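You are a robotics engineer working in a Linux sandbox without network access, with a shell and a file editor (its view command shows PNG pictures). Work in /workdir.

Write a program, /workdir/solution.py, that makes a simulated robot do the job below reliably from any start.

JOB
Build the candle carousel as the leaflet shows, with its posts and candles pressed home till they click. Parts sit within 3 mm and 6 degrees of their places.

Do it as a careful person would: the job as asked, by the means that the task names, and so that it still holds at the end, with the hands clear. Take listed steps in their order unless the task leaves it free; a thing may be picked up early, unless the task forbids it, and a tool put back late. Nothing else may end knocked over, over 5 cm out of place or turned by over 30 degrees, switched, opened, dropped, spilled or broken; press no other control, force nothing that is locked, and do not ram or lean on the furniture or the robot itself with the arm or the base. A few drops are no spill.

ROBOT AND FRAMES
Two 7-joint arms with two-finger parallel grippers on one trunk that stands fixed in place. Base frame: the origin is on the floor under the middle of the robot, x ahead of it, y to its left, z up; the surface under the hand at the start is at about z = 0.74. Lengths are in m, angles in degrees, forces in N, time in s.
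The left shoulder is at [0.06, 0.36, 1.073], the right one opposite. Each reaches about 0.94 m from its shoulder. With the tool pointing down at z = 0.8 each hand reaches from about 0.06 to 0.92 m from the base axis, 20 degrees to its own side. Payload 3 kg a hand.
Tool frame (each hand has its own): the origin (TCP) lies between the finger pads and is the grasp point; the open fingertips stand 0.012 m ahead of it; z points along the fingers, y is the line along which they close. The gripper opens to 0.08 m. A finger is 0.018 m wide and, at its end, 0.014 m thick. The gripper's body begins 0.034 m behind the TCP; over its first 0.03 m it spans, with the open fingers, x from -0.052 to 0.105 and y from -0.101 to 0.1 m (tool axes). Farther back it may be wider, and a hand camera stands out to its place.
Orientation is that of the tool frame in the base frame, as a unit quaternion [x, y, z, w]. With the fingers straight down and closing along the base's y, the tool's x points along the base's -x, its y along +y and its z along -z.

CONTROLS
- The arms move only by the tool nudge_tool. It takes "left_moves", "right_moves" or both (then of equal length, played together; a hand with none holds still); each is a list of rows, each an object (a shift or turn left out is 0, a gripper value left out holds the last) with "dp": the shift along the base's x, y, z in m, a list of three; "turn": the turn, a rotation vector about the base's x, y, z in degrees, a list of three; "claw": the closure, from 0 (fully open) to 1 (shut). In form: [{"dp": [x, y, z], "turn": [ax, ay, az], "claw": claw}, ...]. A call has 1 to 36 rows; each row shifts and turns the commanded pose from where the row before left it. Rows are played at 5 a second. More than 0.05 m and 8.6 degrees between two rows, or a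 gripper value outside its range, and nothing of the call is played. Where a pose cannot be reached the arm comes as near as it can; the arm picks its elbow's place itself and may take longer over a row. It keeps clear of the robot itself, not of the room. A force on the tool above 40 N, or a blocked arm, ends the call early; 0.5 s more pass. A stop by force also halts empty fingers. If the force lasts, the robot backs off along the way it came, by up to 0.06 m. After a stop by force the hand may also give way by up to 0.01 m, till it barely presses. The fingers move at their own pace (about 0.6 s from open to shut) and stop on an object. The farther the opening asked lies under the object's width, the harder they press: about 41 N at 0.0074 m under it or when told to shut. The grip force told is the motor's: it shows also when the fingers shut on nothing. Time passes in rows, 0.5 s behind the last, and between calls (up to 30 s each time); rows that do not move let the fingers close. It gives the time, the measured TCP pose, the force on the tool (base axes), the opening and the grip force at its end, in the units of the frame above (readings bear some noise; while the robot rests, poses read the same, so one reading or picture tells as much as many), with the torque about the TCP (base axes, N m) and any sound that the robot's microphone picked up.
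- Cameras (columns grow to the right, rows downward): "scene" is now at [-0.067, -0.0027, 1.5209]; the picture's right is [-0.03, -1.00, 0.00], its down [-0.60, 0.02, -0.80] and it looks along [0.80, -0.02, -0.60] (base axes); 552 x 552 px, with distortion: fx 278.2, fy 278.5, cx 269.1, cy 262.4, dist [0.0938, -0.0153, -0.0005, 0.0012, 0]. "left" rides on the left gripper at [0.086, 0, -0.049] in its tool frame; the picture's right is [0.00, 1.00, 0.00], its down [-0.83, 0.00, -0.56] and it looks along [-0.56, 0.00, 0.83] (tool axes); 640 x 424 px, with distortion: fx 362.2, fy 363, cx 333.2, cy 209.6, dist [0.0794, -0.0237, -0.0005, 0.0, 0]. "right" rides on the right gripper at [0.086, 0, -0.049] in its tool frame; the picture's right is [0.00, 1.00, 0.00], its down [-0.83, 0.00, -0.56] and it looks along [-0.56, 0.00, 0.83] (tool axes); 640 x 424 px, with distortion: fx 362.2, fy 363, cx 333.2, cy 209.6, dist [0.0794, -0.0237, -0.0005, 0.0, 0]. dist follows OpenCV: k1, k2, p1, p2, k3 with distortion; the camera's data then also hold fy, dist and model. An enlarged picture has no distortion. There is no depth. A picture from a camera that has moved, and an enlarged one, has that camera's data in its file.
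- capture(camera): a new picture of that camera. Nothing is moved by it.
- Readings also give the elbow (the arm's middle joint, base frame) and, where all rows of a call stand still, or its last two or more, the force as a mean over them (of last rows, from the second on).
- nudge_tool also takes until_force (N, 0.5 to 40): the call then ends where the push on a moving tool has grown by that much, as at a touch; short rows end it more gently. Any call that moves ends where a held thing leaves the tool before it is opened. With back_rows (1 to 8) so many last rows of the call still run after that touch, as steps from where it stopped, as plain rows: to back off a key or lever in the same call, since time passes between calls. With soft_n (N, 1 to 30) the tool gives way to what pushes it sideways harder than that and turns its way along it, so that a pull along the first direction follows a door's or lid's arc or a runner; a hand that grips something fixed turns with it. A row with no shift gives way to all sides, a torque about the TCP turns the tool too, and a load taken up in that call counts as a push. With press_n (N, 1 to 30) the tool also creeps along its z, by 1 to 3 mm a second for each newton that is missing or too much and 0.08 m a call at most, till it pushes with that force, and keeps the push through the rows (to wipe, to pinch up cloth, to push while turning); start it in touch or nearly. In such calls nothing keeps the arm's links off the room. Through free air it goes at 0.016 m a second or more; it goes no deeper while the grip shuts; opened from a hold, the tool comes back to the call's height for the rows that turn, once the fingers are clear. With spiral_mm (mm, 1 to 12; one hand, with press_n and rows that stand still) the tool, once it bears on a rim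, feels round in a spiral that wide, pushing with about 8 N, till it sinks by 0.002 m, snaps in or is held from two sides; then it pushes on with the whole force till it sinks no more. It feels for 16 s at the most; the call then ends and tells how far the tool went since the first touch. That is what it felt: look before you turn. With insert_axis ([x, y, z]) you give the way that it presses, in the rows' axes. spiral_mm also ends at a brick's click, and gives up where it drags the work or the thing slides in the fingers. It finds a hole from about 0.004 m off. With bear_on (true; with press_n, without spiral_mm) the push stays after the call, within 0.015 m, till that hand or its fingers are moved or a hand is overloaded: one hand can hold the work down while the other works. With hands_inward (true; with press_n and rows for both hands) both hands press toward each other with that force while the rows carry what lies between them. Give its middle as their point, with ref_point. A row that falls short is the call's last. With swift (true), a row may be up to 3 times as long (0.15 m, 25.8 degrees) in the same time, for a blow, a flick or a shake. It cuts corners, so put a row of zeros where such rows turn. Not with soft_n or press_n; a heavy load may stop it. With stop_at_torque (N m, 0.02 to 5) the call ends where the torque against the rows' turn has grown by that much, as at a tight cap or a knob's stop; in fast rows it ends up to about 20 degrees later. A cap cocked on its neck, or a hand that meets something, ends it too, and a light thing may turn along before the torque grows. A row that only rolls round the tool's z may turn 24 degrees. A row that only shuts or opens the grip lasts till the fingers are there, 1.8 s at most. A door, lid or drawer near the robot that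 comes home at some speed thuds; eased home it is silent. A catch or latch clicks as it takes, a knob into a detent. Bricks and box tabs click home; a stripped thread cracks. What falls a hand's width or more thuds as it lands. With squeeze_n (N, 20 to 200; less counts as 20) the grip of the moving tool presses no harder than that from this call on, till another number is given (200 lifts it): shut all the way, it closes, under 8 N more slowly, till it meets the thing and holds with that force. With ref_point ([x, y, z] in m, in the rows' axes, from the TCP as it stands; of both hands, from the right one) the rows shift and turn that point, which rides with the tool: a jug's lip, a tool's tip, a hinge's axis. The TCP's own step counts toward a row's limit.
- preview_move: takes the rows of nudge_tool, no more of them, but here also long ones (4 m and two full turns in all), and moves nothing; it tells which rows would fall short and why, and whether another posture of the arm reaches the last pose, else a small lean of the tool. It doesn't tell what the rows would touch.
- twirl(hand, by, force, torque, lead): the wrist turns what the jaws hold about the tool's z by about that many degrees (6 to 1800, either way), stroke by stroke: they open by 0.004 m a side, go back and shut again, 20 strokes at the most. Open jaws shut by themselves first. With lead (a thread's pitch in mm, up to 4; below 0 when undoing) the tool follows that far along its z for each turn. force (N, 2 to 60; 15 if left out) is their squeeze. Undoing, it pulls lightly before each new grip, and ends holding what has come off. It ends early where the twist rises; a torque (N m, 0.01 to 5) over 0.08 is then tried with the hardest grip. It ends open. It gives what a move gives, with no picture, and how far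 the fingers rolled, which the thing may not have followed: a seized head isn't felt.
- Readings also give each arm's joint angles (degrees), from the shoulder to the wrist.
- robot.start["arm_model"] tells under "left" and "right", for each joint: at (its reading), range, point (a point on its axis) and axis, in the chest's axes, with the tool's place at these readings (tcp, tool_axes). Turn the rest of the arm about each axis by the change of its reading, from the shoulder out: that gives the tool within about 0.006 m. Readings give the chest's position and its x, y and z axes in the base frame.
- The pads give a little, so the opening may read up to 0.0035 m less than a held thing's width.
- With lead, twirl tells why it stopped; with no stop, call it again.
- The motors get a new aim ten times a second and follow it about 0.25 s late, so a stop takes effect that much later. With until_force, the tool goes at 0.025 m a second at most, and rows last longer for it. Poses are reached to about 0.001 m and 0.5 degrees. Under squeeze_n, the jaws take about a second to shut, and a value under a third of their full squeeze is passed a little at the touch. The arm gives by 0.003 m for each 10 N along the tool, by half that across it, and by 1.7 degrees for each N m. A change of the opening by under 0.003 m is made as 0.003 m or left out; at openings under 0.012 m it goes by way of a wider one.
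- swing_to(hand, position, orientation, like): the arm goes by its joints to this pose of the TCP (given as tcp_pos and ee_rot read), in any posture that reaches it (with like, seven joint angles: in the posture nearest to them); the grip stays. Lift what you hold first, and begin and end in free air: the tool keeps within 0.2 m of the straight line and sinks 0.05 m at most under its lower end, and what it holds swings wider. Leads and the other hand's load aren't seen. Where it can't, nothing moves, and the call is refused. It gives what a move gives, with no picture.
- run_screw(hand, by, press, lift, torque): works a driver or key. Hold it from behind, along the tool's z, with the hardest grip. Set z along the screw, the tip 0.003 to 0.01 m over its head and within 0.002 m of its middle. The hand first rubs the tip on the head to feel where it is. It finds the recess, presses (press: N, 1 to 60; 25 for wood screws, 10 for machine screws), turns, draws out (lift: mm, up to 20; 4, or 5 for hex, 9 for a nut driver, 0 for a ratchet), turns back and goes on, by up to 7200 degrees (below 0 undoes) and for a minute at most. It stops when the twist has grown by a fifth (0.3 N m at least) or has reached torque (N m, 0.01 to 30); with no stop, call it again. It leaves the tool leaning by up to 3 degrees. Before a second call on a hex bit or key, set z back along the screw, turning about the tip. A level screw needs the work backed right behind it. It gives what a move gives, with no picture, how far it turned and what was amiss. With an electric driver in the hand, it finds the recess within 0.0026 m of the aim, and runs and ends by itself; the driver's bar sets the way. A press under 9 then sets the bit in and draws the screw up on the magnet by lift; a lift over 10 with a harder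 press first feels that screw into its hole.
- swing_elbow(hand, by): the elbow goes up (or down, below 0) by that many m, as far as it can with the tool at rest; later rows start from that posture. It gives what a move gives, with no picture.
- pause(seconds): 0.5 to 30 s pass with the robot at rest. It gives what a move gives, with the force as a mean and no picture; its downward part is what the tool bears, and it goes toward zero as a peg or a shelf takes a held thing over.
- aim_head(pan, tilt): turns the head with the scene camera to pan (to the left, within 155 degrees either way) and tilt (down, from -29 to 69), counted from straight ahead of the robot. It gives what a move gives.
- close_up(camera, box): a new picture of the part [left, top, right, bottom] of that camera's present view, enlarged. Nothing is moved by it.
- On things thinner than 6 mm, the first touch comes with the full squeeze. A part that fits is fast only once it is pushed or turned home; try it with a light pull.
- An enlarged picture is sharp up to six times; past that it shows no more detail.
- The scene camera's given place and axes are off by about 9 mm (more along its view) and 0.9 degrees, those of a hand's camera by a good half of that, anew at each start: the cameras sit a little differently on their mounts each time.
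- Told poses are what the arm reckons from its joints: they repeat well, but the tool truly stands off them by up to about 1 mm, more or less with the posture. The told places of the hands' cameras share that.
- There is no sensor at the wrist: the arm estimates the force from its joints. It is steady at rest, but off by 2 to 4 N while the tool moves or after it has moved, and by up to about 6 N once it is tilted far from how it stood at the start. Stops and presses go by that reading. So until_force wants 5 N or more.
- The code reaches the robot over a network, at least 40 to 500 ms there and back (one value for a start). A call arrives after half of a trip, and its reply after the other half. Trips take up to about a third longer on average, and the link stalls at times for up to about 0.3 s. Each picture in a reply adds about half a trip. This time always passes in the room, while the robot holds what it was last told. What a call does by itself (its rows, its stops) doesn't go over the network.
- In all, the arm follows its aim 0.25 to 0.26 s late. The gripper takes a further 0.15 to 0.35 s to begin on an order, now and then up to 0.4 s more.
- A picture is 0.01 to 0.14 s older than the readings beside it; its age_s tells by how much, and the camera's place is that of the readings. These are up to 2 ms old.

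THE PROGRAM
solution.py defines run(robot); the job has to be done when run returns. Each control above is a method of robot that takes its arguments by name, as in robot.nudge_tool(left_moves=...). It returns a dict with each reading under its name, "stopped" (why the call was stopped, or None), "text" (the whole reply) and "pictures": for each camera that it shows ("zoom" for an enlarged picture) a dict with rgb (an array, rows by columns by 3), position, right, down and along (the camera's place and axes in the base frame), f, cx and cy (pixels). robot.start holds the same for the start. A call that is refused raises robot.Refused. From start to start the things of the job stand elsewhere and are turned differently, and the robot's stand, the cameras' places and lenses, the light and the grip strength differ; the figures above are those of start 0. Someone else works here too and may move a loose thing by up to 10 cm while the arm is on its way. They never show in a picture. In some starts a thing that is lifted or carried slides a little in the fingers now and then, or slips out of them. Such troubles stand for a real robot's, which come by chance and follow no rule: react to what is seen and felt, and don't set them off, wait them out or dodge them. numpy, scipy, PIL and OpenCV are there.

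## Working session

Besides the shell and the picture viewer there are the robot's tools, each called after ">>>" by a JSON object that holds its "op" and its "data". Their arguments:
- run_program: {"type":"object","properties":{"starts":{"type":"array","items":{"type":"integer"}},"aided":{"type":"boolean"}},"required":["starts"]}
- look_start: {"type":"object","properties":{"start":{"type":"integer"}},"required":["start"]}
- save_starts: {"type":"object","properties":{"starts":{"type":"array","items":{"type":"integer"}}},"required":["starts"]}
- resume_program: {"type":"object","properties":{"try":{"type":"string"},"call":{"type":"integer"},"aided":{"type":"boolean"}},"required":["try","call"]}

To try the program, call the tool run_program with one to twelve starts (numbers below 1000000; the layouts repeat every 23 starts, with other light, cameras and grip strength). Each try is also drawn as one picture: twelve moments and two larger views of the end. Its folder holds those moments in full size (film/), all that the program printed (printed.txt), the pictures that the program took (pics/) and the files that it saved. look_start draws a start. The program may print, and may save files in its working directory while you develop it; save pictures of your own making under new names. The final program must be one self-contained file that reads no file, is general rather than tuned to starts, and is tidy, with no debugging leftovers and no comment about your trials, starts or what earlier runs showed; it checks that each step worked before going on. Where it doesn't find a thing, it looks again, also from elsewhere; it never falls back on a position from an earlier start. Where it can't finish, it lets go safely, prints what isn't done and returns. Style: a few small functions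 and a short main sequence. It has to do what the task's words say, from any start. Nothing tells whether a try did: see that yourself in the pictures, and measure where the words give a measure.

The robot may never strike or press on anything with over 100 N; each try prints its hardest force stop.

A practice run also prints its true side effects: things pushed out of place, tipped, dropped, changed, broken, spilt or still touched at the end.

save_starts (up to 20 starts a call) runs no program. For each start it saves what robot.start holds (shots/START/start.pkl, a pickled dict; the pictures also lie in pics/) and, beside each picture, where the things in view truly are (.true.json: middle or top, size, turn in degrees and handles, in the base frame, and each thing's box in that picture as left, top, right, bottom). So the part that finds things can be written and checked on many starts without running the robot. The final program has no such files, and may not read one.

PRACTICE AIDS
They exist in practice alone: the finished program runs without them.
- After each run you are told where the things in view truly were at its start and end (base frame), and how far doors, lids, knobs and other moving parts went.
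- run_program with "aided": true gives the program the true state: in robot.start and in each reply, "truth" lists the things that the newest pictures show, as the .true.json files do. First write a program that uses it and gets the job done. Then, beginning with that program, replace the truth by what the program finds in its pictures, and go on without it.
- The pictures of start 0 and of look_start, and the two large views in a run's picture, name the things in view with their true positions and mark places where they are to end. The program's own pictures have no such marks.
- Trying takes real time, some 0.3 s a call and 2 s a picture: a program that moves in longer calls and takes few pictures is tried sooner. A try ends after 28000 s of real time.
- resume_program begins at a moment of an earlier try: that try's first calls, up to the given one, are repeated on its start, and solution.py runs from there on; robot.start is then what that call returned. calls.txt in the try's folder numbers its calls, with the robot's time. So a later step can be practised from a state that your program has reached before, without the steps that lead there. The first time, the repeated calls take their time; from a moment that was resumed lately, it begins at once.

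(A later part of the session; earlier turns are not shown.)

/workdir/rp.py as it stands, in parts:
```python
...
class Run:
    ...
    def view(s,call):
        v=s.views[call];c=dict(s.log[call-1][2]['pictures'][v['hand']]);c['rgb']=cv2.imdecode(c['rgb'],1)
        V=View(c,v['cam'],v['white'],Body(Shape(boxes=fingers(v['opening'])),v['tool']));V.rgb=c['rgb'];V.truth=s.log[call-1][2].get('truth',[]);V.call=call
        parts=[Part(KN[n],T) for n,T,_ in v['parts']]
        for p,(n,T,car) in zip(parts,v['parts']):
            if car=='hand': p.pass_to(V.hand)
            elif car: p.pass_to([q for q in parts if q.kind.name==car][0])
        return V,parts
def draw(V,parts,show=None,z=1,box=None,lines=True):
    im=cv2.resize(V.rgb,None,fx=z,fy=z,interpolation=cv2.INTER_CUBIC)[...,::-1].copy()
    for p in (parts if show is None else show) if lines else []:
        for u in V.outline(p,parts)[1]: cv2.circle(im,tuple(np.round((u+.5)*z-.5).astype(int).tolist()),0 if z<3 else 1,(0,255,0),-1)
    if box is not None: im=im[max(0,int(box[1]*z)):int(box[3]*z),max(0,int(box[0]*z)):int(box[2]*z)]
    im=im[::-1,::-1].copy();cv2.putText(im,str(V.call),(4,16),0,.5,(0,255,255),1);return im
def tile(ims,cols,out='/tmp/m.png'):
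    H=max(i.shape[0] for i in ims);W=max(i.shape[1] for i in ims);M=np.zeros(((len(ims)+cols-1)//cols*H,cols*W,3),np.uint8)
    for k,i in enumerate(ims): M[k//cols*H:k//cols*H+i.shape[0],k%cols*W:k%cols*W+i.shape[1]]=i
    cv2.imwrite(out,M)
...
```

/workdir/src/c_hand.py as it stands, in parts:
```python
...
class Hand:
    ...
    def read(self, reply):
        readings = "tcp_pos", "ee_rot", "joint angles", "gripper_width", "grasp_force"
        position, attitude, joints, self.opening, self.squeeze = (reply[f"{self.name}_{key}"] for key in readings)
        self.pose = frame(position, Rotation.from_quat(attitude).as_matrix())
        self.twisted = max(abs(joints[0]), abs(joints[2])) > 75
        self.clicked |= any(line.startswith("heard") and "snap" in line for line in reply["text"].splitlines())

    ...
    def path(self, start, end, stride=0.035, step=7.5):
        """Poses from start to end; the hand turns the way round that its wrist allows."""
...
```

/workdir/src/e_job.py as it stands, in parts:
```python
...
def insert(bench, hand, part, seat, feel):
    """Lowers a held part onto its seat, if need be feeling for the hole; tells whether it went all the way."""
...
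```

```bash
cd /workdir && cat src/e_job.py
```

```text
# ---------------------------------------------------------------- choosing how to take and bring a part

GAPE = 12 * MM            # how much wider than a part the fingers open
HOVER = 0.06              # height of the last look before a grasp
WORK_X = 0.60             # where the base is in easy reach of both hands
FROM_ABOVE = grid(range(0, 360, 15), range(-20, 31, 10))    # grasps, as yaw and pitch in the part's frame
PLUMB = grid(range(0, 360, 15), [0])
ASLANT = grid([0], range(35, 56, 5))                        # of a fallen part, to set it upright
ACROSS = (0, 70), (0, 90), (180, -90), (180, -110)          # of a fallen part, to carry it as it lies


@dataclass(eq=False)
class Seat:
    on: Kind
    place: tuple          # in mm, on the part that carries it
    filled: bool = False

    def pose(self, bench):
        return bench.all_of(self.on)[0].pose @ frame(np.multiply(self.place, MM)) @ turned("z", 45)


@dataclass
class Move:
    hand: Hand
    part: Part
    grasp: np.ndarray     # the tool's pose in the part's frame
    goal: np.ndarray      # the tool's pose where it lets go
    seat: Seat = None     # None: the part is only set down elsewhere


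def effort(hand, pose, shape, cloud):
    """What it costs to bring the open hand down to a pose: the arm's strain and the nearness of things."""
    strain = max(hand.strain(pose), hand.strain(raised(pose, 0.12)))
    if strain == np.inf or shape.lowest(pose) < TABLE - 3 * MM:
        return np.inf
    balls = hand.balls(pose)
    tall = cloud[cloud[:, 2] > balls[:, 2].min() - 0.1]
    gap = min(cdist(balls, tall).min(initial=1), balls[:, 2].min() - MAT) - FOREARM
    near = cloud[(cloud[:, 2] > pose[2, 3] - 0.07) & (norm(cloud[:, :2] - pose[:2, 3], axis=1) < 0.22)]
    gap = min(gap, *(shape.distance(apply(inv(raised(pose, height)), near)) for height in (0, 0.03, 0.06, 0.09)))
    return strain + (max(0.018 - gap, 0) / 0.006) ** 2 if gap > MM else np.inf


def grasps(part, ways, height=None):
    """The tool's poses in a part's frame; over a fallen part they keep the hand clear of what it lies on."""
    shape = hand_shape(part.kind.width + GAPE)
    for yaw, pitch in ways:
        tool = part.pose @ frame((0, 0, height or part.kind.grip)) @ tool_attitude(yaw, pitch)
        dip = max(part.shape.lowest(part.pose) + 1.5 * MM - shape.lowest(tool), 0)
        if dip < 0.011:
            yield yaw, pitch, inv(part.pose) @ raised(tool, dip)


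def seat_period(kind):
    """The turns by which a part may differ on its seat; 0: any."""
    return 90 if kind is CROSS else 0


def best_placing(bench, hand, part, seat, grasp):
    """The least effort to bring a part held by grasp to a seat, and the tool's pose there."""
    shape, cloud = hand_shape(part.kind.width + GAPE), bench.cloud(but=part)
    poses = [seat.pose(bench) @ turned("z", yaw) @ grasp for yaw in range(0, 360, seat_period(part.kind) or 15)]
    return min(((effort(hand, pose, shape, cloud), pose) for pose in poses), key=first)


def choose(bench, kind, seats):
    """The best move of a part of this kind to a seat, if there is one; the hardest seat comes first."""
    shape, picks, plans = hand_shape(kind.width + GAPE), {}, []
    for part in bench.loose(kind):
        cloud, ways = bench.cloud(but=part), grasps(part, ASLANT if part.fallen else FROM_ABOVE)
        for hand, (yaw, pitch, grasp) in itertools.product(bench.hands, ways):
            cost, key = effort(hand, part.pose @ grasp, shape, cloud), (hand, pitch, yaw % (seat_period(kind) or 15))
            if cost < picks.get(key, [np.inf])[0]:
                picks[key] = cost, hand, part, grasp
    for seat in seats:
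        least, move = np.inf, None
        for cost, hand, part, grasp in sorted(picks.values(), key=first):
            if cost < least:
                further, goal = best_placing(bench, hand, part, seat, grasp)
                if cost + further < least:
                    least, move = cost + further, Move(hand, part, grasp, goal, seat)
        if move:
            plans.append((least if move.part.fallen else -least, move))
    return min(plans, key=first)[1] if plans else None


def choose_detour(bench, part, seats):
    """For a part that cannot go straight to a seat: the best move to a free spot from which it can."""
    shape, cloud = hand_shape(part.kind.width + GAPE), bench.cloud(but=part)
    if part.fallen:
        laid, later_ways = Part(part.kind, part.shape.lying()), ASLANT
        ways = [(10 * abs(share - 0.4), grasp) for share in np.arange(0.1, 0.95, 0.1)
                for *_, grasp in grasps(part, ACROSS, share * part.shape.height)]
    else:
        laid, later_ways = Part(part.kind, np.eye(4)), PLUMB[:2]
        ways = [(0, grasp) for *_, grasp in grasps(part, PLUMB)]
    now = [(cost + effort(hand, part.pose @ grasp, shape, cloud), hand, grasp)
           for hand in bench.hands for cost, grasp in ways]
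    later = [(min(best_placing(bench, hand, part, seat, grasp)[0] for seat in seats), hand, grasp)
             for hand in bench.hands for *_, grasp in grasps(laid, later_ways)]

    def easiest(options, pose):
        return min(((cost + effort(hand, pose @ grasp, shape, cloud), hand, grasp)
                    for cost, hand, grasp in sorted(options, key=first)[:5]), key=first)

    least, move = np.inf, None
    for pose in bench.free_places(laid, cloud):
        if (onward := easiest(later, pose)[0] + 5 * apart(pose, part.pose)) < least:
            cost, hand, grasp = easiest(now, pose)
            if cost + onward < least:
                least, move = cost + onward, Move(hand, part, grasp, pose @ grasp)
    return move


def rehearse(bench, move):
    """Whether the arm can make a whole move, by the robot's preview."""
    hand, pick = move.hand, move.part.pose @ move.grasp
    bench.make_way(hand)
    if hand.twisted:
        hand.park()
    shown = [hand.showing] if move.seat and move.part.fallen else []
    return hand.can_follow([raised(pick, 0.12), pick, raised(pick, 0.12), *shown, raised(move.goal, 0.12), move.goal])


def plan_move(bench, kind, seats):
    """The best next move that stands its rehearsal; failing that, the best of all."""
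    mishaps, moves = [hand.mishaps for hand in bench.hands], []
    for _ in range(8):
        move = choose(bench, kind, seats) or choose_detour(bench, bench.loose(kind)[0], seats)
        if not move:
            break
        if rehearse(bench, move):
            moves.insert(0, move)
            break
        moves.append(move)
        move.hand.mishaps = move.hand.mishaps + [move.part.pose @ move.grasp, move.goal]
    bench.hands[0].mishaps, bench.hands[1].mishaps = mishaps
    if not moves:
        raise Trouble(f"no hand can bring a {kind.name} to its seat")
    return moves[0]


# ---------------------------------------------------------------- handling

def fetch(bench, hand, part, grasp):
    """Takes hold of a part, after making sure that it is still there."""
    hand.set_opening(part.kind.width + GAPE)
    bench.travel(hand, raised(part.pose @ grasp, HOVER))
    hand.go(raised(part.pose @ grasp, HOVER), until_force=8)
    view = hand.look()
    if fit_resting([view], part, bench.parts, doubt=8 * MM) < SEEN:
        raise Trouble(f"the {part.kind.name} is not where it was")
    if part.kind is CANDLE and part.fallen and lies_reversed(view, part):
        part.pose = unrolled(part.pose @ frame((0, 0, 67 * MM)) @ turned("y", 180))
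        raise Trouble("the candle lies the other way round")
    hand.go(raised(part.pose @ grasp, HOVER - 0.01))
    hand.move(part.pose @ grasp, until_force=8)
    if apart(hand.pose, part.pose @ grasp) > 7 * MM:
        raise Trouble(f"the fingers met something on their way to the {part.kind.name}")
    hand.set_opening(0)
    part.pass_to(hand)
    part.taken_from, part.gripped = part.pose, part.local
    if not hand.holds(part):
        raise Trouble(f"the fingers missed the {part.kind.name}")


def fit_held(bench, views, part, swings, freedom):
    """Measures how a part sits in the fingers, where it may have slid or swung; tells whether it is seen there."""
    hand, believed = part.carrier, part.local
    if not hand.holds(part):
        raise Trouble(f"the {part.kind.name} slipped out")
    pivot = hand.pose @ nearest_twin(frame(rotation=part.gripped[:3, :3]), np.eye(4), 0)
    spins = (0, 4, -4, 8, -8) if part.kind.fold else [0]
    starts = [hand.pose @ turned("y", swing) @ part.gripped @ frame((0, 0, -slide * MM)) @ turned("z", turn)
              for swing, slide, turn in grid(swings, (0, 2, 4, 6, 8, 10, 13, 16, 20, -3), spins)]
    seen = best_fit(views, [part], bench.parts, starts, lambda: pivot, freedom) > 0.33
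    if not seen:
        part.local = believed
    return seen


def measure_held(bench, hand, part):
    """Measures a held part and the work in one picture; tells whether the part is seen."""
    view = hand.look()
    seen = fit_held(bench, [view], part, [0], (0.5, 0.6, 2, 1, 0.5, 3))
    bench.locate_work(view)
    return seen


def inspect(bench, hand, part):
    """Shows a held part to the other hand's camera too, which sees how it leans in the fingers."""
    other = bench.other(hand)
    bench.travel(hand, hand.showing)
    hand.go(hand.showing)
    other.go(frame(part.middle) @ tool_attitude(-90 * other.side, 35) @ frame((0.08, 0, -0.2)))
    views = [hand.look(), other.look()]
    views[1].hand = Body(hand_shape(hand.opening), hand.pose)
    if not fit_held(bench, views, part, (0, 6, -6, 12, -12, 20, -20), (2, 0.6, 2, 1, 5, 3)):
        raise Trouble(f"the {part.kind.name} is not seen in the fingers")
    part.gripped = part.local


def seated(bench, part, seat):
    """The pose on its seat that is nearest to the part's present one."""
    return nearest_twin(seat.pose(bench), part.pose, seat_period(part.kind))


def align(bench, hand, part, seat, height):
    """Brings a held part onto its seat's axis, as the camera sees both, and tells whether it is there."""
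    for _ in range(4):
        if not hand.move(raised(seated(bench, part, seat), height) @ inv(part.local), until_force=8):
            return False
        measure_held(bench, hand, part)
        error = inv(seated(bench, part, seat)) @ part.pose
        if norm(error[:2, 3]) < 0.6 * MM and lean(error) < 0.8 or norm(error[:2, 3]) > 0.01:
            break
    return norm(error[:2, 3]) < 2 * MM and lean(error) < 3


def insert(bench, hand, part, seat, feel):
    """Lowers a held part onto its seat, if need be feeling for the hole; tells whether it went all the way."""
    stops = [mouth + 8 * MM for mouth in part.kind.mouths] + [0]
    for above, below in zip(stops, stops[1:]):
        if not align(bench, hand, part, seat, above):
            return False
        target = raised(seated(bench, part, seat), below)
        hand.move(raised(target, above - below - 2 * MM) @ inv(part.local))
        hand.lower(raised(target, -2 * MM) @ inv(part.local))
        if feel and hand.holds(part) and part.pose[2, 3] > target[2, 3] + 3 * MM:
            hand.play([{}] * 5, press_n=10, spiral_mm=4, insert_axis=[0, 0, -1])
        if not hand.holds(part) or part.pose[2, 3] > target[2, 3] + 3 * MM:
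            return False
    return True


def press_home(hand):
    """Pushes ever harder till the part clicks, then takes the push back."""
    pushed = 0
    while not hand.clicked and pushed < 0.03:
        pushed += 3 * MM
        if not hand.play([{"dp": [0, 0, -3 * MM]}]):
            return
    hand.play([{"dp": [0, 0, pushed]}])


def put(bench, hand, part, seat):
    """Brings a held part to its seat and home; where its lean in the fingers is in doubt, it is inspected first."""
    doubtful, inspected, hand.clicked = lean(part.taken_from) > 15, False, False
    for attempt in range(4):
        if doubtful and not inspected:
            inspect(bench, hand, part)
            inspected = True
        cost, pose = best_placing(bench, hand, part, seat, inv(part.local))
        if cost == np.inf:
            break
        expected = seat.pose(bench)
        bench.travel(hand, raised(pose, part.kind.mouths[0] + 0.02))
        seen = measure_held(bench, hand, part) or inspected
        down = seen and apart(seat.pose(bench), expected) < 0.01 and insert(bench, hand, part, seat, feel=attempt > 0)
        if down and part.kind.clicks:
            press_home(hand)
        if hand.clicked if part.kind.clicks else down:
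            return
        doubtful = attempt > 0 or not seen
    raise Trouble(f"the {part.kind.name} does not go onto its seat")


def release(hand, part):
    hand.set_opening(part.kind.width + GAPE)
    part.pass_to(None)
    hand.go(raised(hand.pose, HOVER))


def set_down(bench, hand, part, pose):
    """Lowers a held part at a pose till it touches, and lets go of it."""
    bench.travel(hand, raised(pose, 0.01) @ inv(part.local))
    hand.lower(raised(pose, -8 * MM) @ inv(part.local))
    release(hand, part)


def confirm(bench, hand, part, seat):
    """Makes sure that a part which gives no click has stayed on its seat."""
    view = hand.look()
    with suppress(Trouble):
        bench.locate_work(view)
    part.pose = seated(bench, part, seat)
    mark, target = fit_resting([view], part, bench.parts), seated(bench, part, seat)
    if mark < SEEN or apart(part.pose, target) > 3 * MM or lean(part.pose, target) > 5:
        raise Trouble(f"the {part.kind.name} did not stay on its seat")


def free_hands(bench):
    """Puts back what the hands hold, opens them, and untwists the arms."""
    for hand in bench.hands:
        part = next((part for part in bench.parts if part.carrier is hand), None)
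        if part and (part.kind is BASE or not hand.holds(part)):
            part.pose = part.pose if part.kind is BASE else part.taken_from
            release(hand, part)
        if hand.twisted:
            hand.park()
        if part and hand.holds(part):
            set_down(bench, hand, part, part.taken_from)


def slide_base(bench, hand, grasp, shift):
    """Draws the base along by a candle cup, easing some of its weight off the table."""
    fetch(bench, hand, bench.base, grasp)
    hand.move(raised(hand.pose, 2 * MM))
    goal = frame((*shift, 0)) @ hand.pose
    for _ in range(4):
        if hand.move(goal, stride=0.008, until_force=15) or not hand.holds(bench.base):
            break
    hand.move(raised(hand.pose, -2 * MM))
    release(hand, bench.base)
    bench.locate_work(hand.look())


def draw_base_near(bench, views):
    """Slides the base over bare table till its far side is in reach too."""
    base, ring = bench.base, np.c_[around(0.125, 36), np.full(36, TABLE)]

    def drawback(shift):
        points = ring + (*base.pose[:2, 3] + shift, 0)
        bare = [view.lookup(view.masks["grey"], view.pixels(points[view.shows(points, bench.parts)])) for view in views]
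        return 30 * (1 - np.concatenate(bare).mean()) + 25 * shift[0] + 10 * abs(shift[1])

    if base.pose[0, 3] < WORK_X + 0.03:
        return
    shift = min(grid(np.arange(WORK_X - base.pose[0, 3], 0, 0.01), np.arange(-0.04, 0.041, 0.005)), key=drawback)
    cup = min(around(86 * MM, 4), key=lambda at: apply(base.pose, (*at, 0))[0])
    shape, cloud, slide = hand_shape(BASE.width + GAPE), bench.cloud(but=base), frame((*shift, 0))
    ways = [(hand, frame((*cup, 0)) @ grasp) for hand in bench.hands for *_, grasp in grasps(base, PLUMB)]
    costs = [sum(effort(hand, move @ base.pose @ grasp, shape, cloud) for move in (np.eye(4), slide))
             for hand, grasp in ways]
    if shift[0] < -0.02 and min(costs) < np.inf:
        slide_base(bench, *ways[np.argmin(costs)], shift)


# ---------------------------------------------------------------- the job

def leaflet():
    """The steps in their order: a kind of part, and the seats that it may take."""
    pegs = [Seat(TURNTABLE, (x, y, 6)) for x, y in around(31, 3)]
    return [(TURNTABLE, [Seat(BASE, (0, 0, 24))]),
            (FIR, pegs),
            (SNOWMAN, pegs),
            (POST, [Seat(BASE, (x, y, 20)) for x, y in around(66, 4, 45)]),
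            (CROSS, [Seat(BASE, (0, 0, 125))]),
            (SPINDLE, [Seat(BASE, (0, 0, 36))]),
            (CANDLE, [Seat(BASE, (x, y, 23)) for x, y in around(86, 4)]),
            (WHEEL, [Seat(BASE, (0, 0, 168))])]


def build_in(bench, kind, seats):
    """Brings one part to one of the seats or, where no hand can, to a spot from which one can."""
    move = plan_move(bench, kind, seats)
    hand, part, seat = move.hand, move.part, move.seat
    fetch(bench, hand, part, move.grasp)
    if seat is None:
        set_down(bench, hand, part, move.goal @ inv(move.grasp))
        bench.survey()
        return
    put(bench, hand, part, seat)
    release(hand, part)
    if not kind.clicks:
        confirm(bench, hand, part, seat)
    part.pose, seat.filled = seated(bench, part, seat), True
    part.pass_to(bench.all_of(seat.on)[0])


def do_step(bench, kind, seats):
    """Builds in all parts of a kind; after a mishap it looks the table over, ever more closely, and tries again."""
    setbacks = 0
    for hand in bench.hands:
        hand.mishaps = []
    for attempt in range(kind.count + 12):
        free = [seat for seat in seats if not seat.filled]
        try:
            if setbacks or attempt == 0 and (bench.missing() or bench.base.pose[0, 3] > WORK_X + 0.09):
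                free_hands(bench)
                hints = [Part(kind, seat.pose(bench) @ way) for seat in free for way in attitudes(kind, False)]
                draw_base_near(bench, bench.survey(hints, rounds=1 + max(setbacks - 1, 0) % 3))
            build_in(bench, kind, free)
            setbacks = 0
        except Trouble as trouble:
            print(f"Trying again: {trouble}.")
            setbacks += 1
            for hand in bench.hands:
                hand.mishaps.append(hand.pose)
        if not bench.unbuilt(kind):
            return
    raise Trouble(f"too many tries with a {kind.name}")


def run(robot):
    bench = Bench(robot)
    try:
        bench.find_base()
        for kind, seats in leaflet():
            do_step(bench, kind, seats)
        print("The carousel is built.")
    except (Trouble, robot.Refused) as trouble:
        undone = ", ".join(f"{bench.unbuilt(kind)} x {kind.name}" for kind, _ in leaflet() if bench.unbuilt(kind))
        print(f"Stopped: {trouble}. Not in place: {undone}.")
    with suppress(Trouble, robot.Refused):
        free_hands(bench)
    for hand in bench.hands:
        with suppress(Trouble, robot.Refused):
            hand.park()
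```

```bash
cd /workdir && cat dev_tail.py; echo ------; cat t_state.py; echo ------; cat mkres.py; echo -----; cat rp.py; echo -----; cat ev.py; cat lg.sh
```

```text
# ================= development only
import pickle as _pk, time as _tm, traceback as _tb, sys as _sys
np.set_printoptions(precision=1, suppress=True, linewidth=220)
_F = None; _LOG = []; _R = None; _VIEWS = []
def _log(*a):
    print('%4d %6.1f' % (len(_LOG), _R.t), *a, file=_F, flush=True)
def _p(T):
    return '%s lean %.1f spin %.0f' % (T[:3, 3] * 1e3, lean(T), spin(T))
class _Proxy:
    def __init__(s, r): s.r = r; s.start = r.start; s.Refused = r.Refused; s.t = 0; s.truth = {}
    def __getattr__(s, n):
        def call(**k):
            out = getattr(s.r, n)(**k)
            s.t = out.get('t', s.t)
            keep = dict(out); keep['pictures'] = {c: dict(v, rgb=cv2.imencode('.png', v['rgb'])[1]) for c, v in out.get('pictures', {}).items()}
            _LOG.append((n, k, keep))
            if out.get('truth'): s.truth = out['truth']
            if out.get('stopped') or 'heard' in out['text']:
                h = 'left' if 'left_moves' in k else 'right'
                _log('   ->', (out.get('stopped') or '')[:110], [x for x in out['text'].split('\n') if 'heard' in x], out.get(h + '_tcp_pos'), out.get(h + '_contact_force'), out.get(h + '_gripper_width'))
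            return out
        return call
def _vs(part):
    ts = [t for t in _R.truth if part.kind.name in t['name']]
    if not ts: return ''
    d = min((part.middle - t['centre'] for t in ts), key=norm)
    return 'vs truth %s' % (d * 1e3)
def _wrap(owner, name, after=None, before=None):
    f = owner[name] if isinstance(owner, dict) else getattr(owner, name)
    def g(*a, **k):
        if before: before(*a, **k)
        t0 = _tm.process_time()
        try: r = f(*a, **k)
        except Trouble as e:
            _log('TROUBLE in', name, e); raise
        if after: after(r, _tm.process_time() - t0, *a, **k)
        return r
    if isinstance(owner, dict): owner[name] = g
    else: setattr(owner, name, g)
_G = globals(); _B = []
def _alook(v, dt, hand):
    _VIEWS.append(dict(call=len(_LOG), hand=hand.name, cam=v.pose, tool=hand.pose, opening=hand.opening, white=hand.white,
        parts=[(p.kind.name, p.pose, None if p.carrier is None else 'hand' if isinstance(p.carrier, Hand) else p.carrier.kind.name) for p in _B[0].parts]))
    _VIEWS[-1]['stands'] = [([k.name for k in KIT if k.stand is s.shape][0], s.pose) for s in _B[0].stands]
    _R.lastview = v
_wrap(Bench, '__init__', lambda r, dt, b, robot: _B.append(b))
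_wrap(Hand, 'look', _alook)
_wrap(Hand, 'calibrate', lambda r, dt, h, b: _log('calibrated', h.name, h.mount[:3, 3] * 1e3, Rotation.from_matrix(h.mount[:3, :3]).as_rotvec(degrees=True) * 10, _p(b.pose), _vs(b)))
def _asurvey(views, dt, b, hints=(), rounds=1):
    _log('survey %d views %.0fs' % (len(views), dt))
    for p in b.parts: _log('    ', p.kind.name, _p(p.pose), '%.2f' % agreement(views, [p], b.parts), 'seated' if p.carrier else _vs(p))
_wrap(Bench, 'survey', _asurvey)
_wrap(Bench, 'locate_work', lambda r, dt, b, view: _log('   work', _p(b.base.pose), '%.2f' % agreement([view], [b.base], b.parts), _vs(b.base), *['tt %s %.2f' % (_p(t.local), agreement([view], [t], b.parts)) for t in b.all_of(TURNTABLE) if t.carrier is b.base and not b.all_of(POST)[0].carrier]))
_wrap(_G, 'rehearse', lambda r, dt, b, m: _log('CHOOSE' if m.seat else 'DETOUR', r, m.hand.name, m.part.kind.name, _p(m.part.pose), '| tool', _p(m.part.pose @ m.grasp), '| to', _p(m.goal), '' if r else _LOG[-1][2]['text'][:150]))
_wrap(_G, 'plan_move')
_wrap(_G, 'inspect', lambda r, dt, b, h, p: _log('   inspected', _p(p.local), '%.2f' % agreement([_R.lastview], [p], b.parts), _vs(p), '%.1fs' % dt))
_wrap(_G, 'fetch', lambda r, dt, b, h, p, g: _log('  fetched', _p(p.pose), _vs(p), 'w %.1f' % (h.opening * 1e3), 'local', _p(p.local)))
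_wrap(_G, 'measure_held', lambda r, dt, b, h, p: _log('   held', _p(p.local), '%.2f' % agreement([_R.lastview], [p], b.parts), 'w %.1f' % (h.opening * 1e3), _vs(p), '%.1fs' % dt))
_wrap(_G, 'align', lambda r, dt, b, h, p, s, z: _log('  aligned', r, _p(inv(seated(b, p, s)) @ p.pose), '| tool', _p(h.pose)))
_wrap(_G, 'insert', lambda r, dt, b, h, p, s, feel: _log('  inserted', r, _p(inv(seated(b, p, s)) @ p.pose)))
_wrap(_G, 'press_home', lambda r, dt, h: _log('  pressed', h.clicked))
_fr = fit_resting; _last = {}
def fit_resting(views, part, scene, **k):
    before = part.pose; m = _fr(views, part, scene, **k)
    if part in scene and len(views) == 1: _log('   rest', part.kind.name, 'moved', (part.pose - before)[:3, 3] * 1e3, 'lean %.1f' % lean(part.pose), '%.2f' % m, _vs(part))
    return m
_wrap(_G, 'confirm'); _wrap(_G, 'build_in', lambda r, dt, b, k, s: _log('DONE', k.name, 'left:', b.unbuilt(k)))
_wrap(_G, 'put'); _wrap(_G, 'draw_base_near', lambda r, dt, b, v: _log('base at', _p(b.base.pose)))
_DROP = {}
_put = put
def put(bench, hand, part, seat):
    if _DROP.get(part.kind.name, 0) > 0:
        _DROP[part.kind.name] -= 1
        rng = np.random.default_rng(int(abs(_R.start['left_tcp_pos'][0] * 1e4 + len(_LOG))))
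        hand.go(raised(hand.pose, rng.uniform(0.05, 0.15)))
        hand.go(frame((*rng.uniform(-0.02, 0.02, 2), 0)) @ hand.pose @ turned('y', rng.uniform(-4, 4)))
        _log('DROPPING', part.kind.name, _p(part.pose))
        hand.set_opening(0.05); hand.play([{}] * 5); hand.set_opening(0)
        raise Trouble('dropped on purpose')
    return _put(bench, hand, part, seat)
_run = run
def run(robot):
    global _F, _R
    _F = open('log.txt', 'w'); _R = _Proxy(robot)
    try: _run(_R)
    except Exception:
        _tb.print_exc(file=_F); _F.flush(); raise
    finally:
        _log('END cpu %.0f' % _tm.process_time())
        _pk.dump(dict(start={k: v for k, v in robot.start.items()}, log=_LOG, views=_VIEWS), open('log.pkl', 'wb'))
------
"""rebuilds a bench from a logged view"""
import rp
from rp import *
class FakeRobot:
    Refused=ZeroDivisionError
    def __init__(s,start): s.start=start
def bench_at(R,call):
    V,parts=R.view(call)
    b=Bench(FakeRobot(R.start)); b.parts=parts
    b.stands=[Body(KN[n].stand,T) for n,T in R.views[call]['stands']]
    if b.stands:
        spots=np.array([s.pose[:2,3] for s in b.stands]); b.area=np.c_[spots.min(0)-0.12,spots.max(0)+0.12]
    return b
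------
"""mkres.py run call [extra.py]: dev build that goes on from the state logged at the last look at or before call"""
import sys,os
from rp import *
R=Run(sys.argv[1]);call=int(sys.argv[2])
hands={}
for c,v in R.views.items():
    if c>call: break
    pic=R.log[c-1][2]['pictures']; pic=pic.get(v['hand'])
    last=v
    if pic is None: continue
    axes=Rotation.from_matrix(np.c_[pic["right"],pic["down"],pic["along"]]).as_matrix()
    hands[v['hand']]=((inv(frame(apply(v['tool'],CAMERA),axes))@v['cam']).tolist(),np.array(v['white']).tolist())
parts=[(n,T.tolist(),car if car!='hand' else last['hand']) for n,T,car in last['parts']]
stands=[(n,T.tolist()) for n,T in last.get('stands') or [(n,T) for v in R.views.values() if len(v['parts'])==16 for n,T,_ in v['parts'] if KN[n].stand][:9]]
os.system('./mk.sh dev')
open('solution.py','a').write(f'''

_HANDS={hands!r}
_PARTS={parts!r}
_STANDS={stands!r}
def _resume(robot):
    r=robot.pause(seconds=0.5)
    robot.start=dict(r,pictures={{n:dict(rgb=np.zeros((9,9,3),np.uint8)) for n in ('left','right')}})
    bench,steps=Bench(robot),leaflet()
    for h in bench.hands: h.posture=[5,-10,5,135,0,57,10]; h.mount,h.white=np.array(_HANDS[h.name][0]),np.array(_HANDS[h.name][1])
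    bench.parts=[Part([k for k in KIT if k.name==n][0],np.array(T)) for n,T,_ in _PARTS]
    for p,(n,T,car) in zip(bench.parts,_PARTS):
        if car in ('left','right'): p.pass_to([h for h in bench.hands if h.name==car][0])
        elif car: p.pass_to([q for q in bench.parts if q.kind.name==car][0])
    bench.stands=[Body([k for k in KIT if k.name==n][0].stand,np.array(T)) for n,T in _STANDS]
    spots=np.array([q.pose[:2,3] for q in bench.stands]); bench.area=np.c_[spots.min(0)-.12,spots.max(0)+.12]
    for kind,seats in steps:
        for s in seats:
            for p in bench.all_of(kind):
                if norm((p.pose-s.pose(bench))[:3,3])<0.006 and p.carrier not in bench.hands:
                    s.filled=True; p.pass_to(bench.all_of(s.on)[0])
    return bench,steps
def _run(robot):
    bench,steps=_resume(robot)
    try:
        for kind,seats in steps:
            if bench.unbuilt(kind): do_step(bench,kind,seats)
        print('built')
    except Trouble as e: print('stopped',e)
''')
if len(sys.argv)>3: open('solution.py','a').write(open(sys.argv[3]).read())
-----
import pickle,sys,glob,time
exec(''.join(open(f).read() for f in sorted(glob.glob('/workdir/src/*.py'))))
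np.set_printoptions(precision=1,suppress=True,linewidth=200)
KN={k.name:k for k in KIT}
def P(T): return '%s lean %.1f spin %.0f'%(T[:3,3]*1e3,lean(T),spin(T))
class Run:
    def __init__(s,name):
        s.dir=glob.glob(f'/workdir/runs/{name}*')[0];d=pickle.load(open(s.dir+'/log.pkl','rb'));s.log=d['log'];s.views={v['call']:v for v in d['views']};s.start=d['start']
    def view(s,call):
        v=s.views[call];c=dict(s.log[call-1][2]['pictures'][v['hand']]);c['rgb']=cv2.imdecode(c['rgb'],1)
        V=View(c,v['cam'],v['white'],Body(Shape(boxes=fingers(v['opening'])),v['tool']));V.rgb=c['rgb'];V.truth=s.log[call-1][2].get('truth',[]);V.call=call
        parts=[Part(KN[n],T) for n,T,_ in v['parts']]
        for p,(n,T,car) in zip(parts,v['parts']):
            if car=='hand': p.pass_to(V.hand)
            elif car: p.pass_to([q for q in parts if q.kind.name==car][0])
        return V,parts
def draw(V,parts,show=None,z=1,box=None,lines=True):
    im=cv2.resize(V.rgb,None,fx=z,fy=z,interpolation=cv2.INTER_CUBIC)[...,::-1].copy()
    for p in (parts if show is None else show) if lines else []:
        for u in V.outline(p,parts)[1]: cv2.circle(im,tuple(np.round((u+.5)*z-.5).astype(int).tolist()),0 if z<3 else 1,(0,255,0),-1)
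    if box is not None: im=im[max(0,int(box[1]*z)):int(box[3]*z),max(0,int(box[0]*z)):int(box[2]*z)]
    im=im[::-1,::-1].copy();cv2.putText(im,str(V.call),(4,16),0,.5,(0,255,255),1);return im
def tile(ims,cols,out='/tmp/m.png'):
    H=max(i.shape[0] for i in ims);W=max(i.shape[1] for i in ims);M=np.zeros(((len(ims)+cols-1)//cols*H,cols*W,3),np.uint8)
    for k,i in enumerate(ims): M[k//cols*H:k//cols*H+i.shape[0],k%cols*W:k%cols*W+i.shape[1]]=i
    cv2.imwrite(out,M)
def vs(V,part):
    ts=[t for t in V.truth if part.kind.name in t['name']]
    return min((part.middle-t['centre'] for t in ts),key=norm)*1e3 if ts else np.full(3,np.nan)
def zoomview(R,call,k):
    V,parts=R.view(call);c=dict(R.log[call-1+k][2]['pictures']['zoom']);c['rgb']=cv2.imdecode(c['rgb'],1)
    Z=View(c,V.pose,R.views[call]['white'],V.hand);Z.rgb=c['rgb'];Z.truth=V.truth;Z.call=call+k;return Z,parts,V
if __name__=='__main__':
    R=Run(sys.argv[1]);tile([draw(*R.view(int(c.rstrip('n'))),lines=not c.endswith('n')) for c in sys.argv[2:]],2)
-----
"""ev.py run...: true slides, drops and moves, merged with the troubles in the log"""
from rp import *
from scipy.optimize import linear_sum_assignment
import re
def events(name):
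    R=Run(name);items=[];ev=[]
    for call,(n,k,o) in enumerate(R.log,1):
        if not o.get('truth') or 'left_tcp_pos' not in o: continue
        tools={h:frame(o[h+'_tcp_pos'],Rotation.from_quat(o[h+'_ee_rot']).as_matrix()) for h in ('left','right')}
        for nm in {t['name'] for t in o['truth']}:
            ts=[t for t in o['truth'] if t['name']==nm];old=[i for i in items if i['name']==nm]
            pred=[apply(tools[i['in']],i['loc']) if i['in'] else i['c'] for i in old]
            a,b=linear_sum_assignment(cdist(pred,[t['centre'] for t in ts])) if old else ([],[])
            for j in range(len(ts)):
                if j not in b: items.append(dict(name=nm,c=np.array(ts[j]['centre']),tilt=0,**{'in':None}))
            for i,j in zip(a,b):
                it,t=old[i],ts[j];c=np.array(t['centre']);tilt=t.get('tilt',0)
                h=[h for h in tools if o[h+'_grasp_force']>10 and o[h+'_gripper_width']>0.004 and norm(apply(inv(tools[h]),c)[:2])<(0.1 if 'base' in nm and norm(apply(inv(tools[h]),c)[2]-0.019)<0.005 else 0.025 if 'fir' in nm or 'snow' in nm or 'turnt' in nm or 'cross' in nm or 'wheel' in nm else 0.04) and abs(apply(inv(tools[h]),c)[1])<(0.1 if 'base' in nm else 0.008) and abs(apply(inv(tools[h]),c)[2]-0.02)<(0.05 if 'spind' in nm else 0.03)]
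                h=h[0] if h else None
                if h:
                    loc=apply(inv(tools[h]),c)
                    if it['in']!=h: it['loc']=loc;it['tilt']=tilt
                    elif norm(loc-it['loc'])>0.0022 or abs(tilt-it['tilt'])>2:
                        ev.append((call,'** SLID %s %s tilt %s->%s z %.0f w %.1f'%(nm,(loc-it['loc'])*1e3,it['tilt'],tilt,c[2]*1e3,o[h+'_gripper_width']*1e3)));it['loc']=loc;it['tilt']=tilt
                    it['c']=c
                elif it['in']:
                    d=c-apply(tools[it['in']],it['loc'])
                    if norm(d)>0.004: ev.append((call,'** FELL %s %s now %s tilt %s'%(nm,d*1e3,c*1e3,tilt)))
                    it['c']=c;it['tilt']=tilt
                elif (norm(c-it['c'])>0.003 or abs(tilt-it['tilt'])>2):
                    ev.append((call,'** MOVED %s %s now %s tilt %s'%(nm,(c-it['c'])*1e3,c*1e3,tilt)));it['c']=c;it['tilt']=tilt
                it['in']=h
    for l in open(R.dir+'/log.txt'):
        if re.search('TROUBLE|(CHOOSE|DETOUR) False|DETOUR|(inserted|pressed|aligned) False|limit|heard: (?!snap)|END',l): ev.append((int(l.split()[0]),re.sub(r'\[[^|]*lean[^|]*\|','',' '.join(l.split()[2:]))[:230]))
    last=None
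    for c,e in sorted(ev,key=first):
        if 'TROUBLE' in e and last and last[0]==c and 'TROUBLE' in last[1]: continue
        if re.search(r'(SLID|FELL) carousel (turntable|base).*(z 7[578]|7[78]\d\.\] tilt)|SLID brass spindle.*tilt [34]->[01]|MOVED .* \[ *-?[0-4]\. +-?[0-4]\. +-?[0-4]\.\] .*tilt [0-7]$|heard: thud',e): continue
        print(c,re.sub(' +',' ',e));last=c,e
for n in sys.argv[1:]: print('==',n);events(n)
#!/bin/bash
# lg.sh run from to : log lines without survey listings and work lines
awk -v a=$2 -v b=$3 '$1>=a && $1<=b' /workdir/runs/$1/log.txt | grep -v -E "^ *[0-9]+ +[0-9.]+      |${4:-   work}" | sed -e 's/the force on the tool changed by as much as was asked; the commanded pose now li/touch/' -e 's/stopped in row/row/' -e 's/  */ /g' | cut -c1-180
```

```bash
cd /workdir && cp -r src src_v5 && ./lg.sh 031_start74 160 260 | head -70; python - <<'E'
import sys; sys.path.insert(0,'/workdir')
from rp import *
R=Run('031_start74')
print([c for c in R.views if 170<c<260])
cs=[c for c in R.views if 186<c<=211]
tile([draw(*R.view(c)) for c in cs][:4],2)
E
```

```text
 161 320.6 fetched [724.4 444.4 746.2] lean 0.0 spin 0 vs truth [0.4 1.4 0.7] w 19.8 local [ 5.7 0.4 30.8] lean 169.9 spin -60
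 165 327.0 held [ 5.6 0. 31. ] lean 170.0 spin -60 0.75 w 19.8 vs truth [0.2 0.4 0.1] 0.2s
 168 333.2 held [ 5.7 -0.1 31.1] lean 169.9 spin -60 0.75 w 19.8 vs truth [ 0.7 0.1 -0.5] 0.2s
 168 333.2 aligned True [-0.3 -0. 16.1] lean 0.2 spin -0 | tool [570.5 57.2 817.6] lean 170.1 spin -166
 170 336.5 inserted True [ 0.8 0.3 -1.1] lean 0.2 spin -0
 174 340.1 rest fir moved [ 0.2 -0.3 0.3] lean 0.0 0.75 vs truth [ 0.3 -0. 0.5]
 174 340.1 DONE fir left: 0
 175 340.1 CHOOSE True left snowman [557.4 393.7 746.1] lean 0.0 spin 0 | tool [557.4 393.7 771.1] lean 170.0 spin 0 | to [609.1 94.1 794.8] lean 170.0 spin -105 
 181 355.2 rest snowman moved [ 0.2 0.4 -0. ] lean 0.0 0.84 vs truth [-0.4 0.1 0.1]
 184 360.4 fetched [557.6 394.1 746.1] lean 0.0 spin -0 vs truth [-0.4 1.1 0.1] w 23.0 local [-4.3 0.5 24.9] lean 170.0 spin -0
 186 366.0 -> row 15 (left hand): the held thing left the tool; the commanded pose is now the measured one ['heard: thud'] [0.6091, 0.0936, 0.9463] [-1.3, 2.5, -0.7] 0.0
 188 367.1 TROUBLE in measure_held the snowman slipped out
 188 367.1 TROUBLE in put the snowman slipped out
 188 367.1 TROUBLE in build_in the snowman slipped out
 211 401.2 survey 4 views 7s
 211 401.2 base at [599.9 63.8 739.5] lean 0.1 spin -0
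 212 401.2 CHOOSE True right snowman [608.9 97.6 767.6] lean 0.1 spin 120 | tool [608.8 97.6 792.6] lean 179.9 spin 60 | to [606.5 94.7 794.2] lean 179.6 spin 79 
 217 419.8 rest snowman moved [-0. 0.5 0. ] lean 0.0 0.49 vs truth [-0.2 1.1 0.7]
 219 424.6 -> row 2 (right hand): the force on the tool changed by as much as was asked; the commanded pose now l [] [0.6095, 0.0981, 0.8053] [1.4, -1.5, 2.4] 0.0356
 219 424.6 TROUBLE in fetch the fingers met something on their way to the snowman
 219 424.6 TROUBLE in build_in the fingers met something on their way to the snowman
[174, 181, 188, 195, 199, 207, 211, 217, 227, 231, 239, 243, 251, 255]
```

View /tmp/m.png

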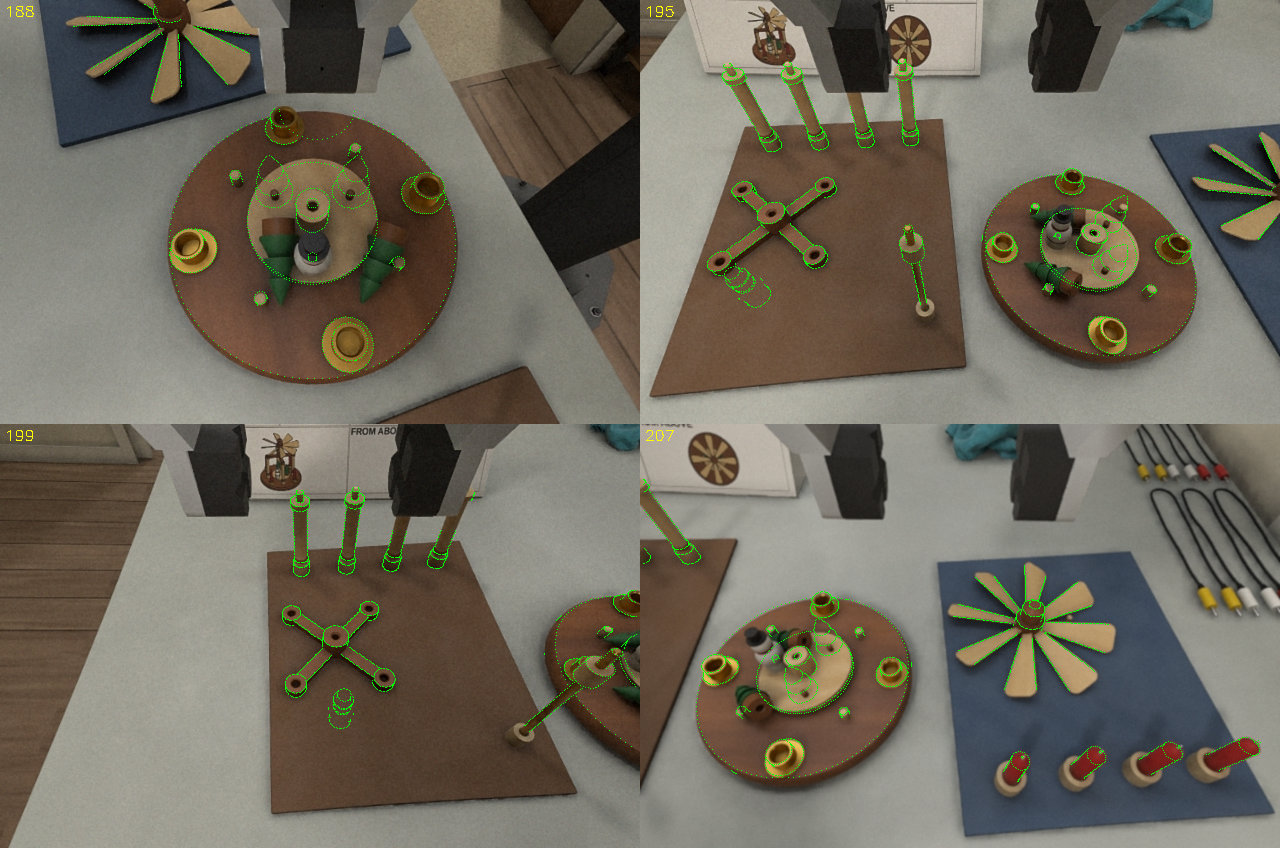

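```bash
cd /workdir && cat > /tmp/fin.py <<'E'
from rp import *
import os
for d in sorted(glob.glob('/workdir/runs/0[23]*')):
    if not os.path.exists(d+'/log.pkl'): continue
    if 'built' not in open(d+'/printed.txt').read(): continue
    R=Run(os.path.basename(d)); last={}
    for c,(n,k,o) in enumerate(R.log):
        for t in o.get('truth') or []:
            last[t['name']]=(c,t)
    b=[v for k,v in last.items() if 'base' in k]
    if not b: continue
    b=np.array(b[0][1]['centre'])
    s=os.path.basename(d)
    for key in ('turntable','cross','spindle','wheel'):
        v=[v for k,v in last.items() if key in k][0]
        off=(np.array(v[1]['centre'])-b)[:2]*1e3
        s+='  %s %4.1f t%s'%(key,norm(off),v[1].get('tilt',0))+(' (old)' if v[0]<len(R.log)-30 else '')
    print(s)
print(last)
E
PYTHONPATH=/workdir:$PYTHONPATH python /tmp/fin.py | cut -c1-1500
```

```text
022_start5  turntable  0.0 t0  cross  0.0 t0  spindle  0.0 t0  wheel  1.0 t0
023_start10  turntable  1.0 t0  cross  1.0 t0  spindle  1.0 t0  wheel  1.0 t0
023_start11  turntable  0.0 t0  cross  1.0 t0  spindle  1.4 t1  wheel  2.0 t1
023_start27  turntable  0.0 t0  cross  1.0 t0  spindle  1.0 t0  wheel  1.0 t0
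023_start6  turntable  0.0 t0  cross  1.0 t0  spindle  1.0 t1  wheel  2.0 t1
023_start9  turntable  0.0 t0  cross  1.0 t0  spindle  1.0 t0  wheel  1.0 t0
024_start25  turntable  0.0 t0  cross  1.0 t0  spindle  1.0 t0  wheel  2.2 t0
024_start26  turntable  1.0 t0  cross  1.0 t0  spindle  0.0 t0  wheel  0.0 t0
024_start32  turntable  0.0 t0  cross  1.0 t0  spindle  1.0 t0  wheel  2.2 t0
024_start33  turntable  1.0 t0  cross  1.0 t0  spindle  0.0 t0  wheel  0.0 t0
024_start8  turntable  0.0 t0  cross  1.0 t0  spindle  1.4 t0  wheel  1.0 t0
027_start24  turntable  1.0 t0  cross  0.0 t0  spindle  1.0 t0  wheel  1.0 t0
028_start23  turntable  1.0 t0  cross  1.0 t0  spindle  1.0 t0  wheel  1.0 t0
028_start28  turntable  0.0 t0  cross  0.0 t0  spindle  0.0 t0  wheel  0.0 t0
028_start29  turntable  1.0 t0  cross  1.0 t0  spindle  1.0 t0  wheel  1.4 t0
028_start30  turntable  0.0 t0  cross  1.0 t0  spindle  1.0 t0  wheel  2.0 t0
028_start31  turntable  1.0 t0  cross  1.0 t0  spindle  0.0 t1  wheel  1.4 t1
028_start34  turntable  1.0 t0  cross  0.0 t0  spindle  1.0 t0  wheel  1.0 t0
028_start47  turntable  1.0 t0  cross  1.0 t0  spindle  1.0 t0  wheel  2.0 t0
028_start48  turntable  0.0 t0  cross  0.0 t0  spindle  0.0 t0  wheel  0.0 t0
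028_start49  turntable  0.0 t0  cross  1.0 t0  spindle  1.0 t0  wheel  0.0 t0
028_start50  turntable  0.0 t0  cross  1.0 t0  spindle  1.0 t0  wheel  2.0 t0
029_start51  turntable  0.0 t0  cross  0.0 t0  spindle  1.0 t0  wheel  1.0 t0
029_start52  turntable  1.0 t0  cross  0.0 t0  spindle  1.0 t0  wheel  0.0 t0
029_start53  turntable  0.0 t0  cross  1.0 t0  spindle  1.4 t0  wheel  1.4 t0
029_start55  turntable  0.0 t0  cross  0.0 t0  spindle  0.0 t0  wheel  1.0 t0
029_start56  turntable  1.0 t0  cross  0.0 t0  spindle  1.0 t1  wheel  2.2 t1
029_start57  turntable  1.0 t0  cross  1.0 t0  spindle  1.0 t0  wheel  1.4 t0
031_start69  turntable  1.0 t0  cross  1.4 t0  spindle  1.4 t1  wheel  3.0 t1
031_start70  turntable  1.0 t0  cross  0.0 t0  spindle  1.0 t0  wheel  1.0 t0
031_start71  turntable  1.0 t0  cross  0.0 t0  spindle  0.0 t0  wheel  1.0 t0
031_start72  turntable  1.0 t0  cross  0.0 t0  spindle  1.0 t0  wheel  1.0 t0
031_start73  turntable  1.0 t0  cross  1.0 t0  spindle  0.0 t0  wheel  0.0 t0
031_start75  turntable  1.0 t0  cross  1.0 t0  spindle  1.0 t0  wheel  1.0 t0
031_start76  turntable  1.0 t0  cross  0.0 t0  spindle  0.0 t0  wheel  1.0 t0
031_start77  turntable  1.0 t0  cross  1.0 t0  spindle  1.0 t0  wheel  1.0 t0
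031_start78  turntable  1.0 t0  cross  1.0 t0  spindle  0.0 t0  wheel  0.0 t0
031_start79  turntable  0.0 t0  cross  1.0 t0  spindle  0.0 t1  wheel  2.0 t1
{'carousel base': (547, {'name': 'carousel base', 'centre': [0.601, 0.059, 0.758], 'size': [0.212, 0.212, 0.037], 'yaw': -91.0, 'tilt': 0, 'foot_top_z': [0.74, 0.777]}), 'carousel turntable': (547, {'name': 'carousel turntable', 'centre': [0.601, 0.059, 0.779], 'size': [0.092, 0.092, 0.03], 'yaw': 11.0, 'tilt': 0, 'foot_top_z': [0.764, 0.794]}), 'wooden snowman': (547, {'name': 'wooden snowman', 'centre': [0.624, 0.079, 0.797], 'size': [0.024, 0.024, 0.054], 'yaw': 168.0, 'tilt': 0, 'foot_top_z': [0.77, 0.824]}), 'wooden fir': (547, {'name': 'wooden fir', 'centre': [0.572, 0.069, 0.797], 'size': [0.026, 0.026, 0.055], 'yaw': 10.0, 'tilt': 0, 'foot_top_z': [0.77, 0.825]}), 'top cross': (547, {'name': 'top cross', 'centre': [0.602, 0.059, 0.877], 'size': [0.115, 0.115, 0.024], 'yaw': -91.0, 'tilt': 0, 'foot_top_z': [0.865, 0.889]}), 'brass spindle': (547, {'name': 'brass spindle', 'centre': [0.601, 0.059, 0.851], 'size': [0.016, 0.016, 0.15], 'yaw': -105.0, 'tilt': 1, 'foot_top_z': [0.776, 0.926]}), 'vane wheel': (547, {'name': 'vane wheel', 'centre': [0.601, 0.061, 0.931], 'size': [0.19, 0.19, 0.046], 'yaw': -76.0, 'tilt': 1, 'foot_top_z': [0.907, 0.955]}), 'turned post': (547, {'name': 'turned post', 'centre': [0.649, 0.105, 0.819], 'size': [0.021, 0.021, 0.117], 'yaw': -151.0, 'tilt': 0, 'foot_top_z': [0.76, 0.877]}), 'slim candle': (547, {'name': 'slim candle', 'centre': [0.599, -0.027, 0.798], 'size': [0.014, 0.014, 0.07], 'yaw': -138.0, 'tilt': 0, 'foot_top_z': [0.763, 0.
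```

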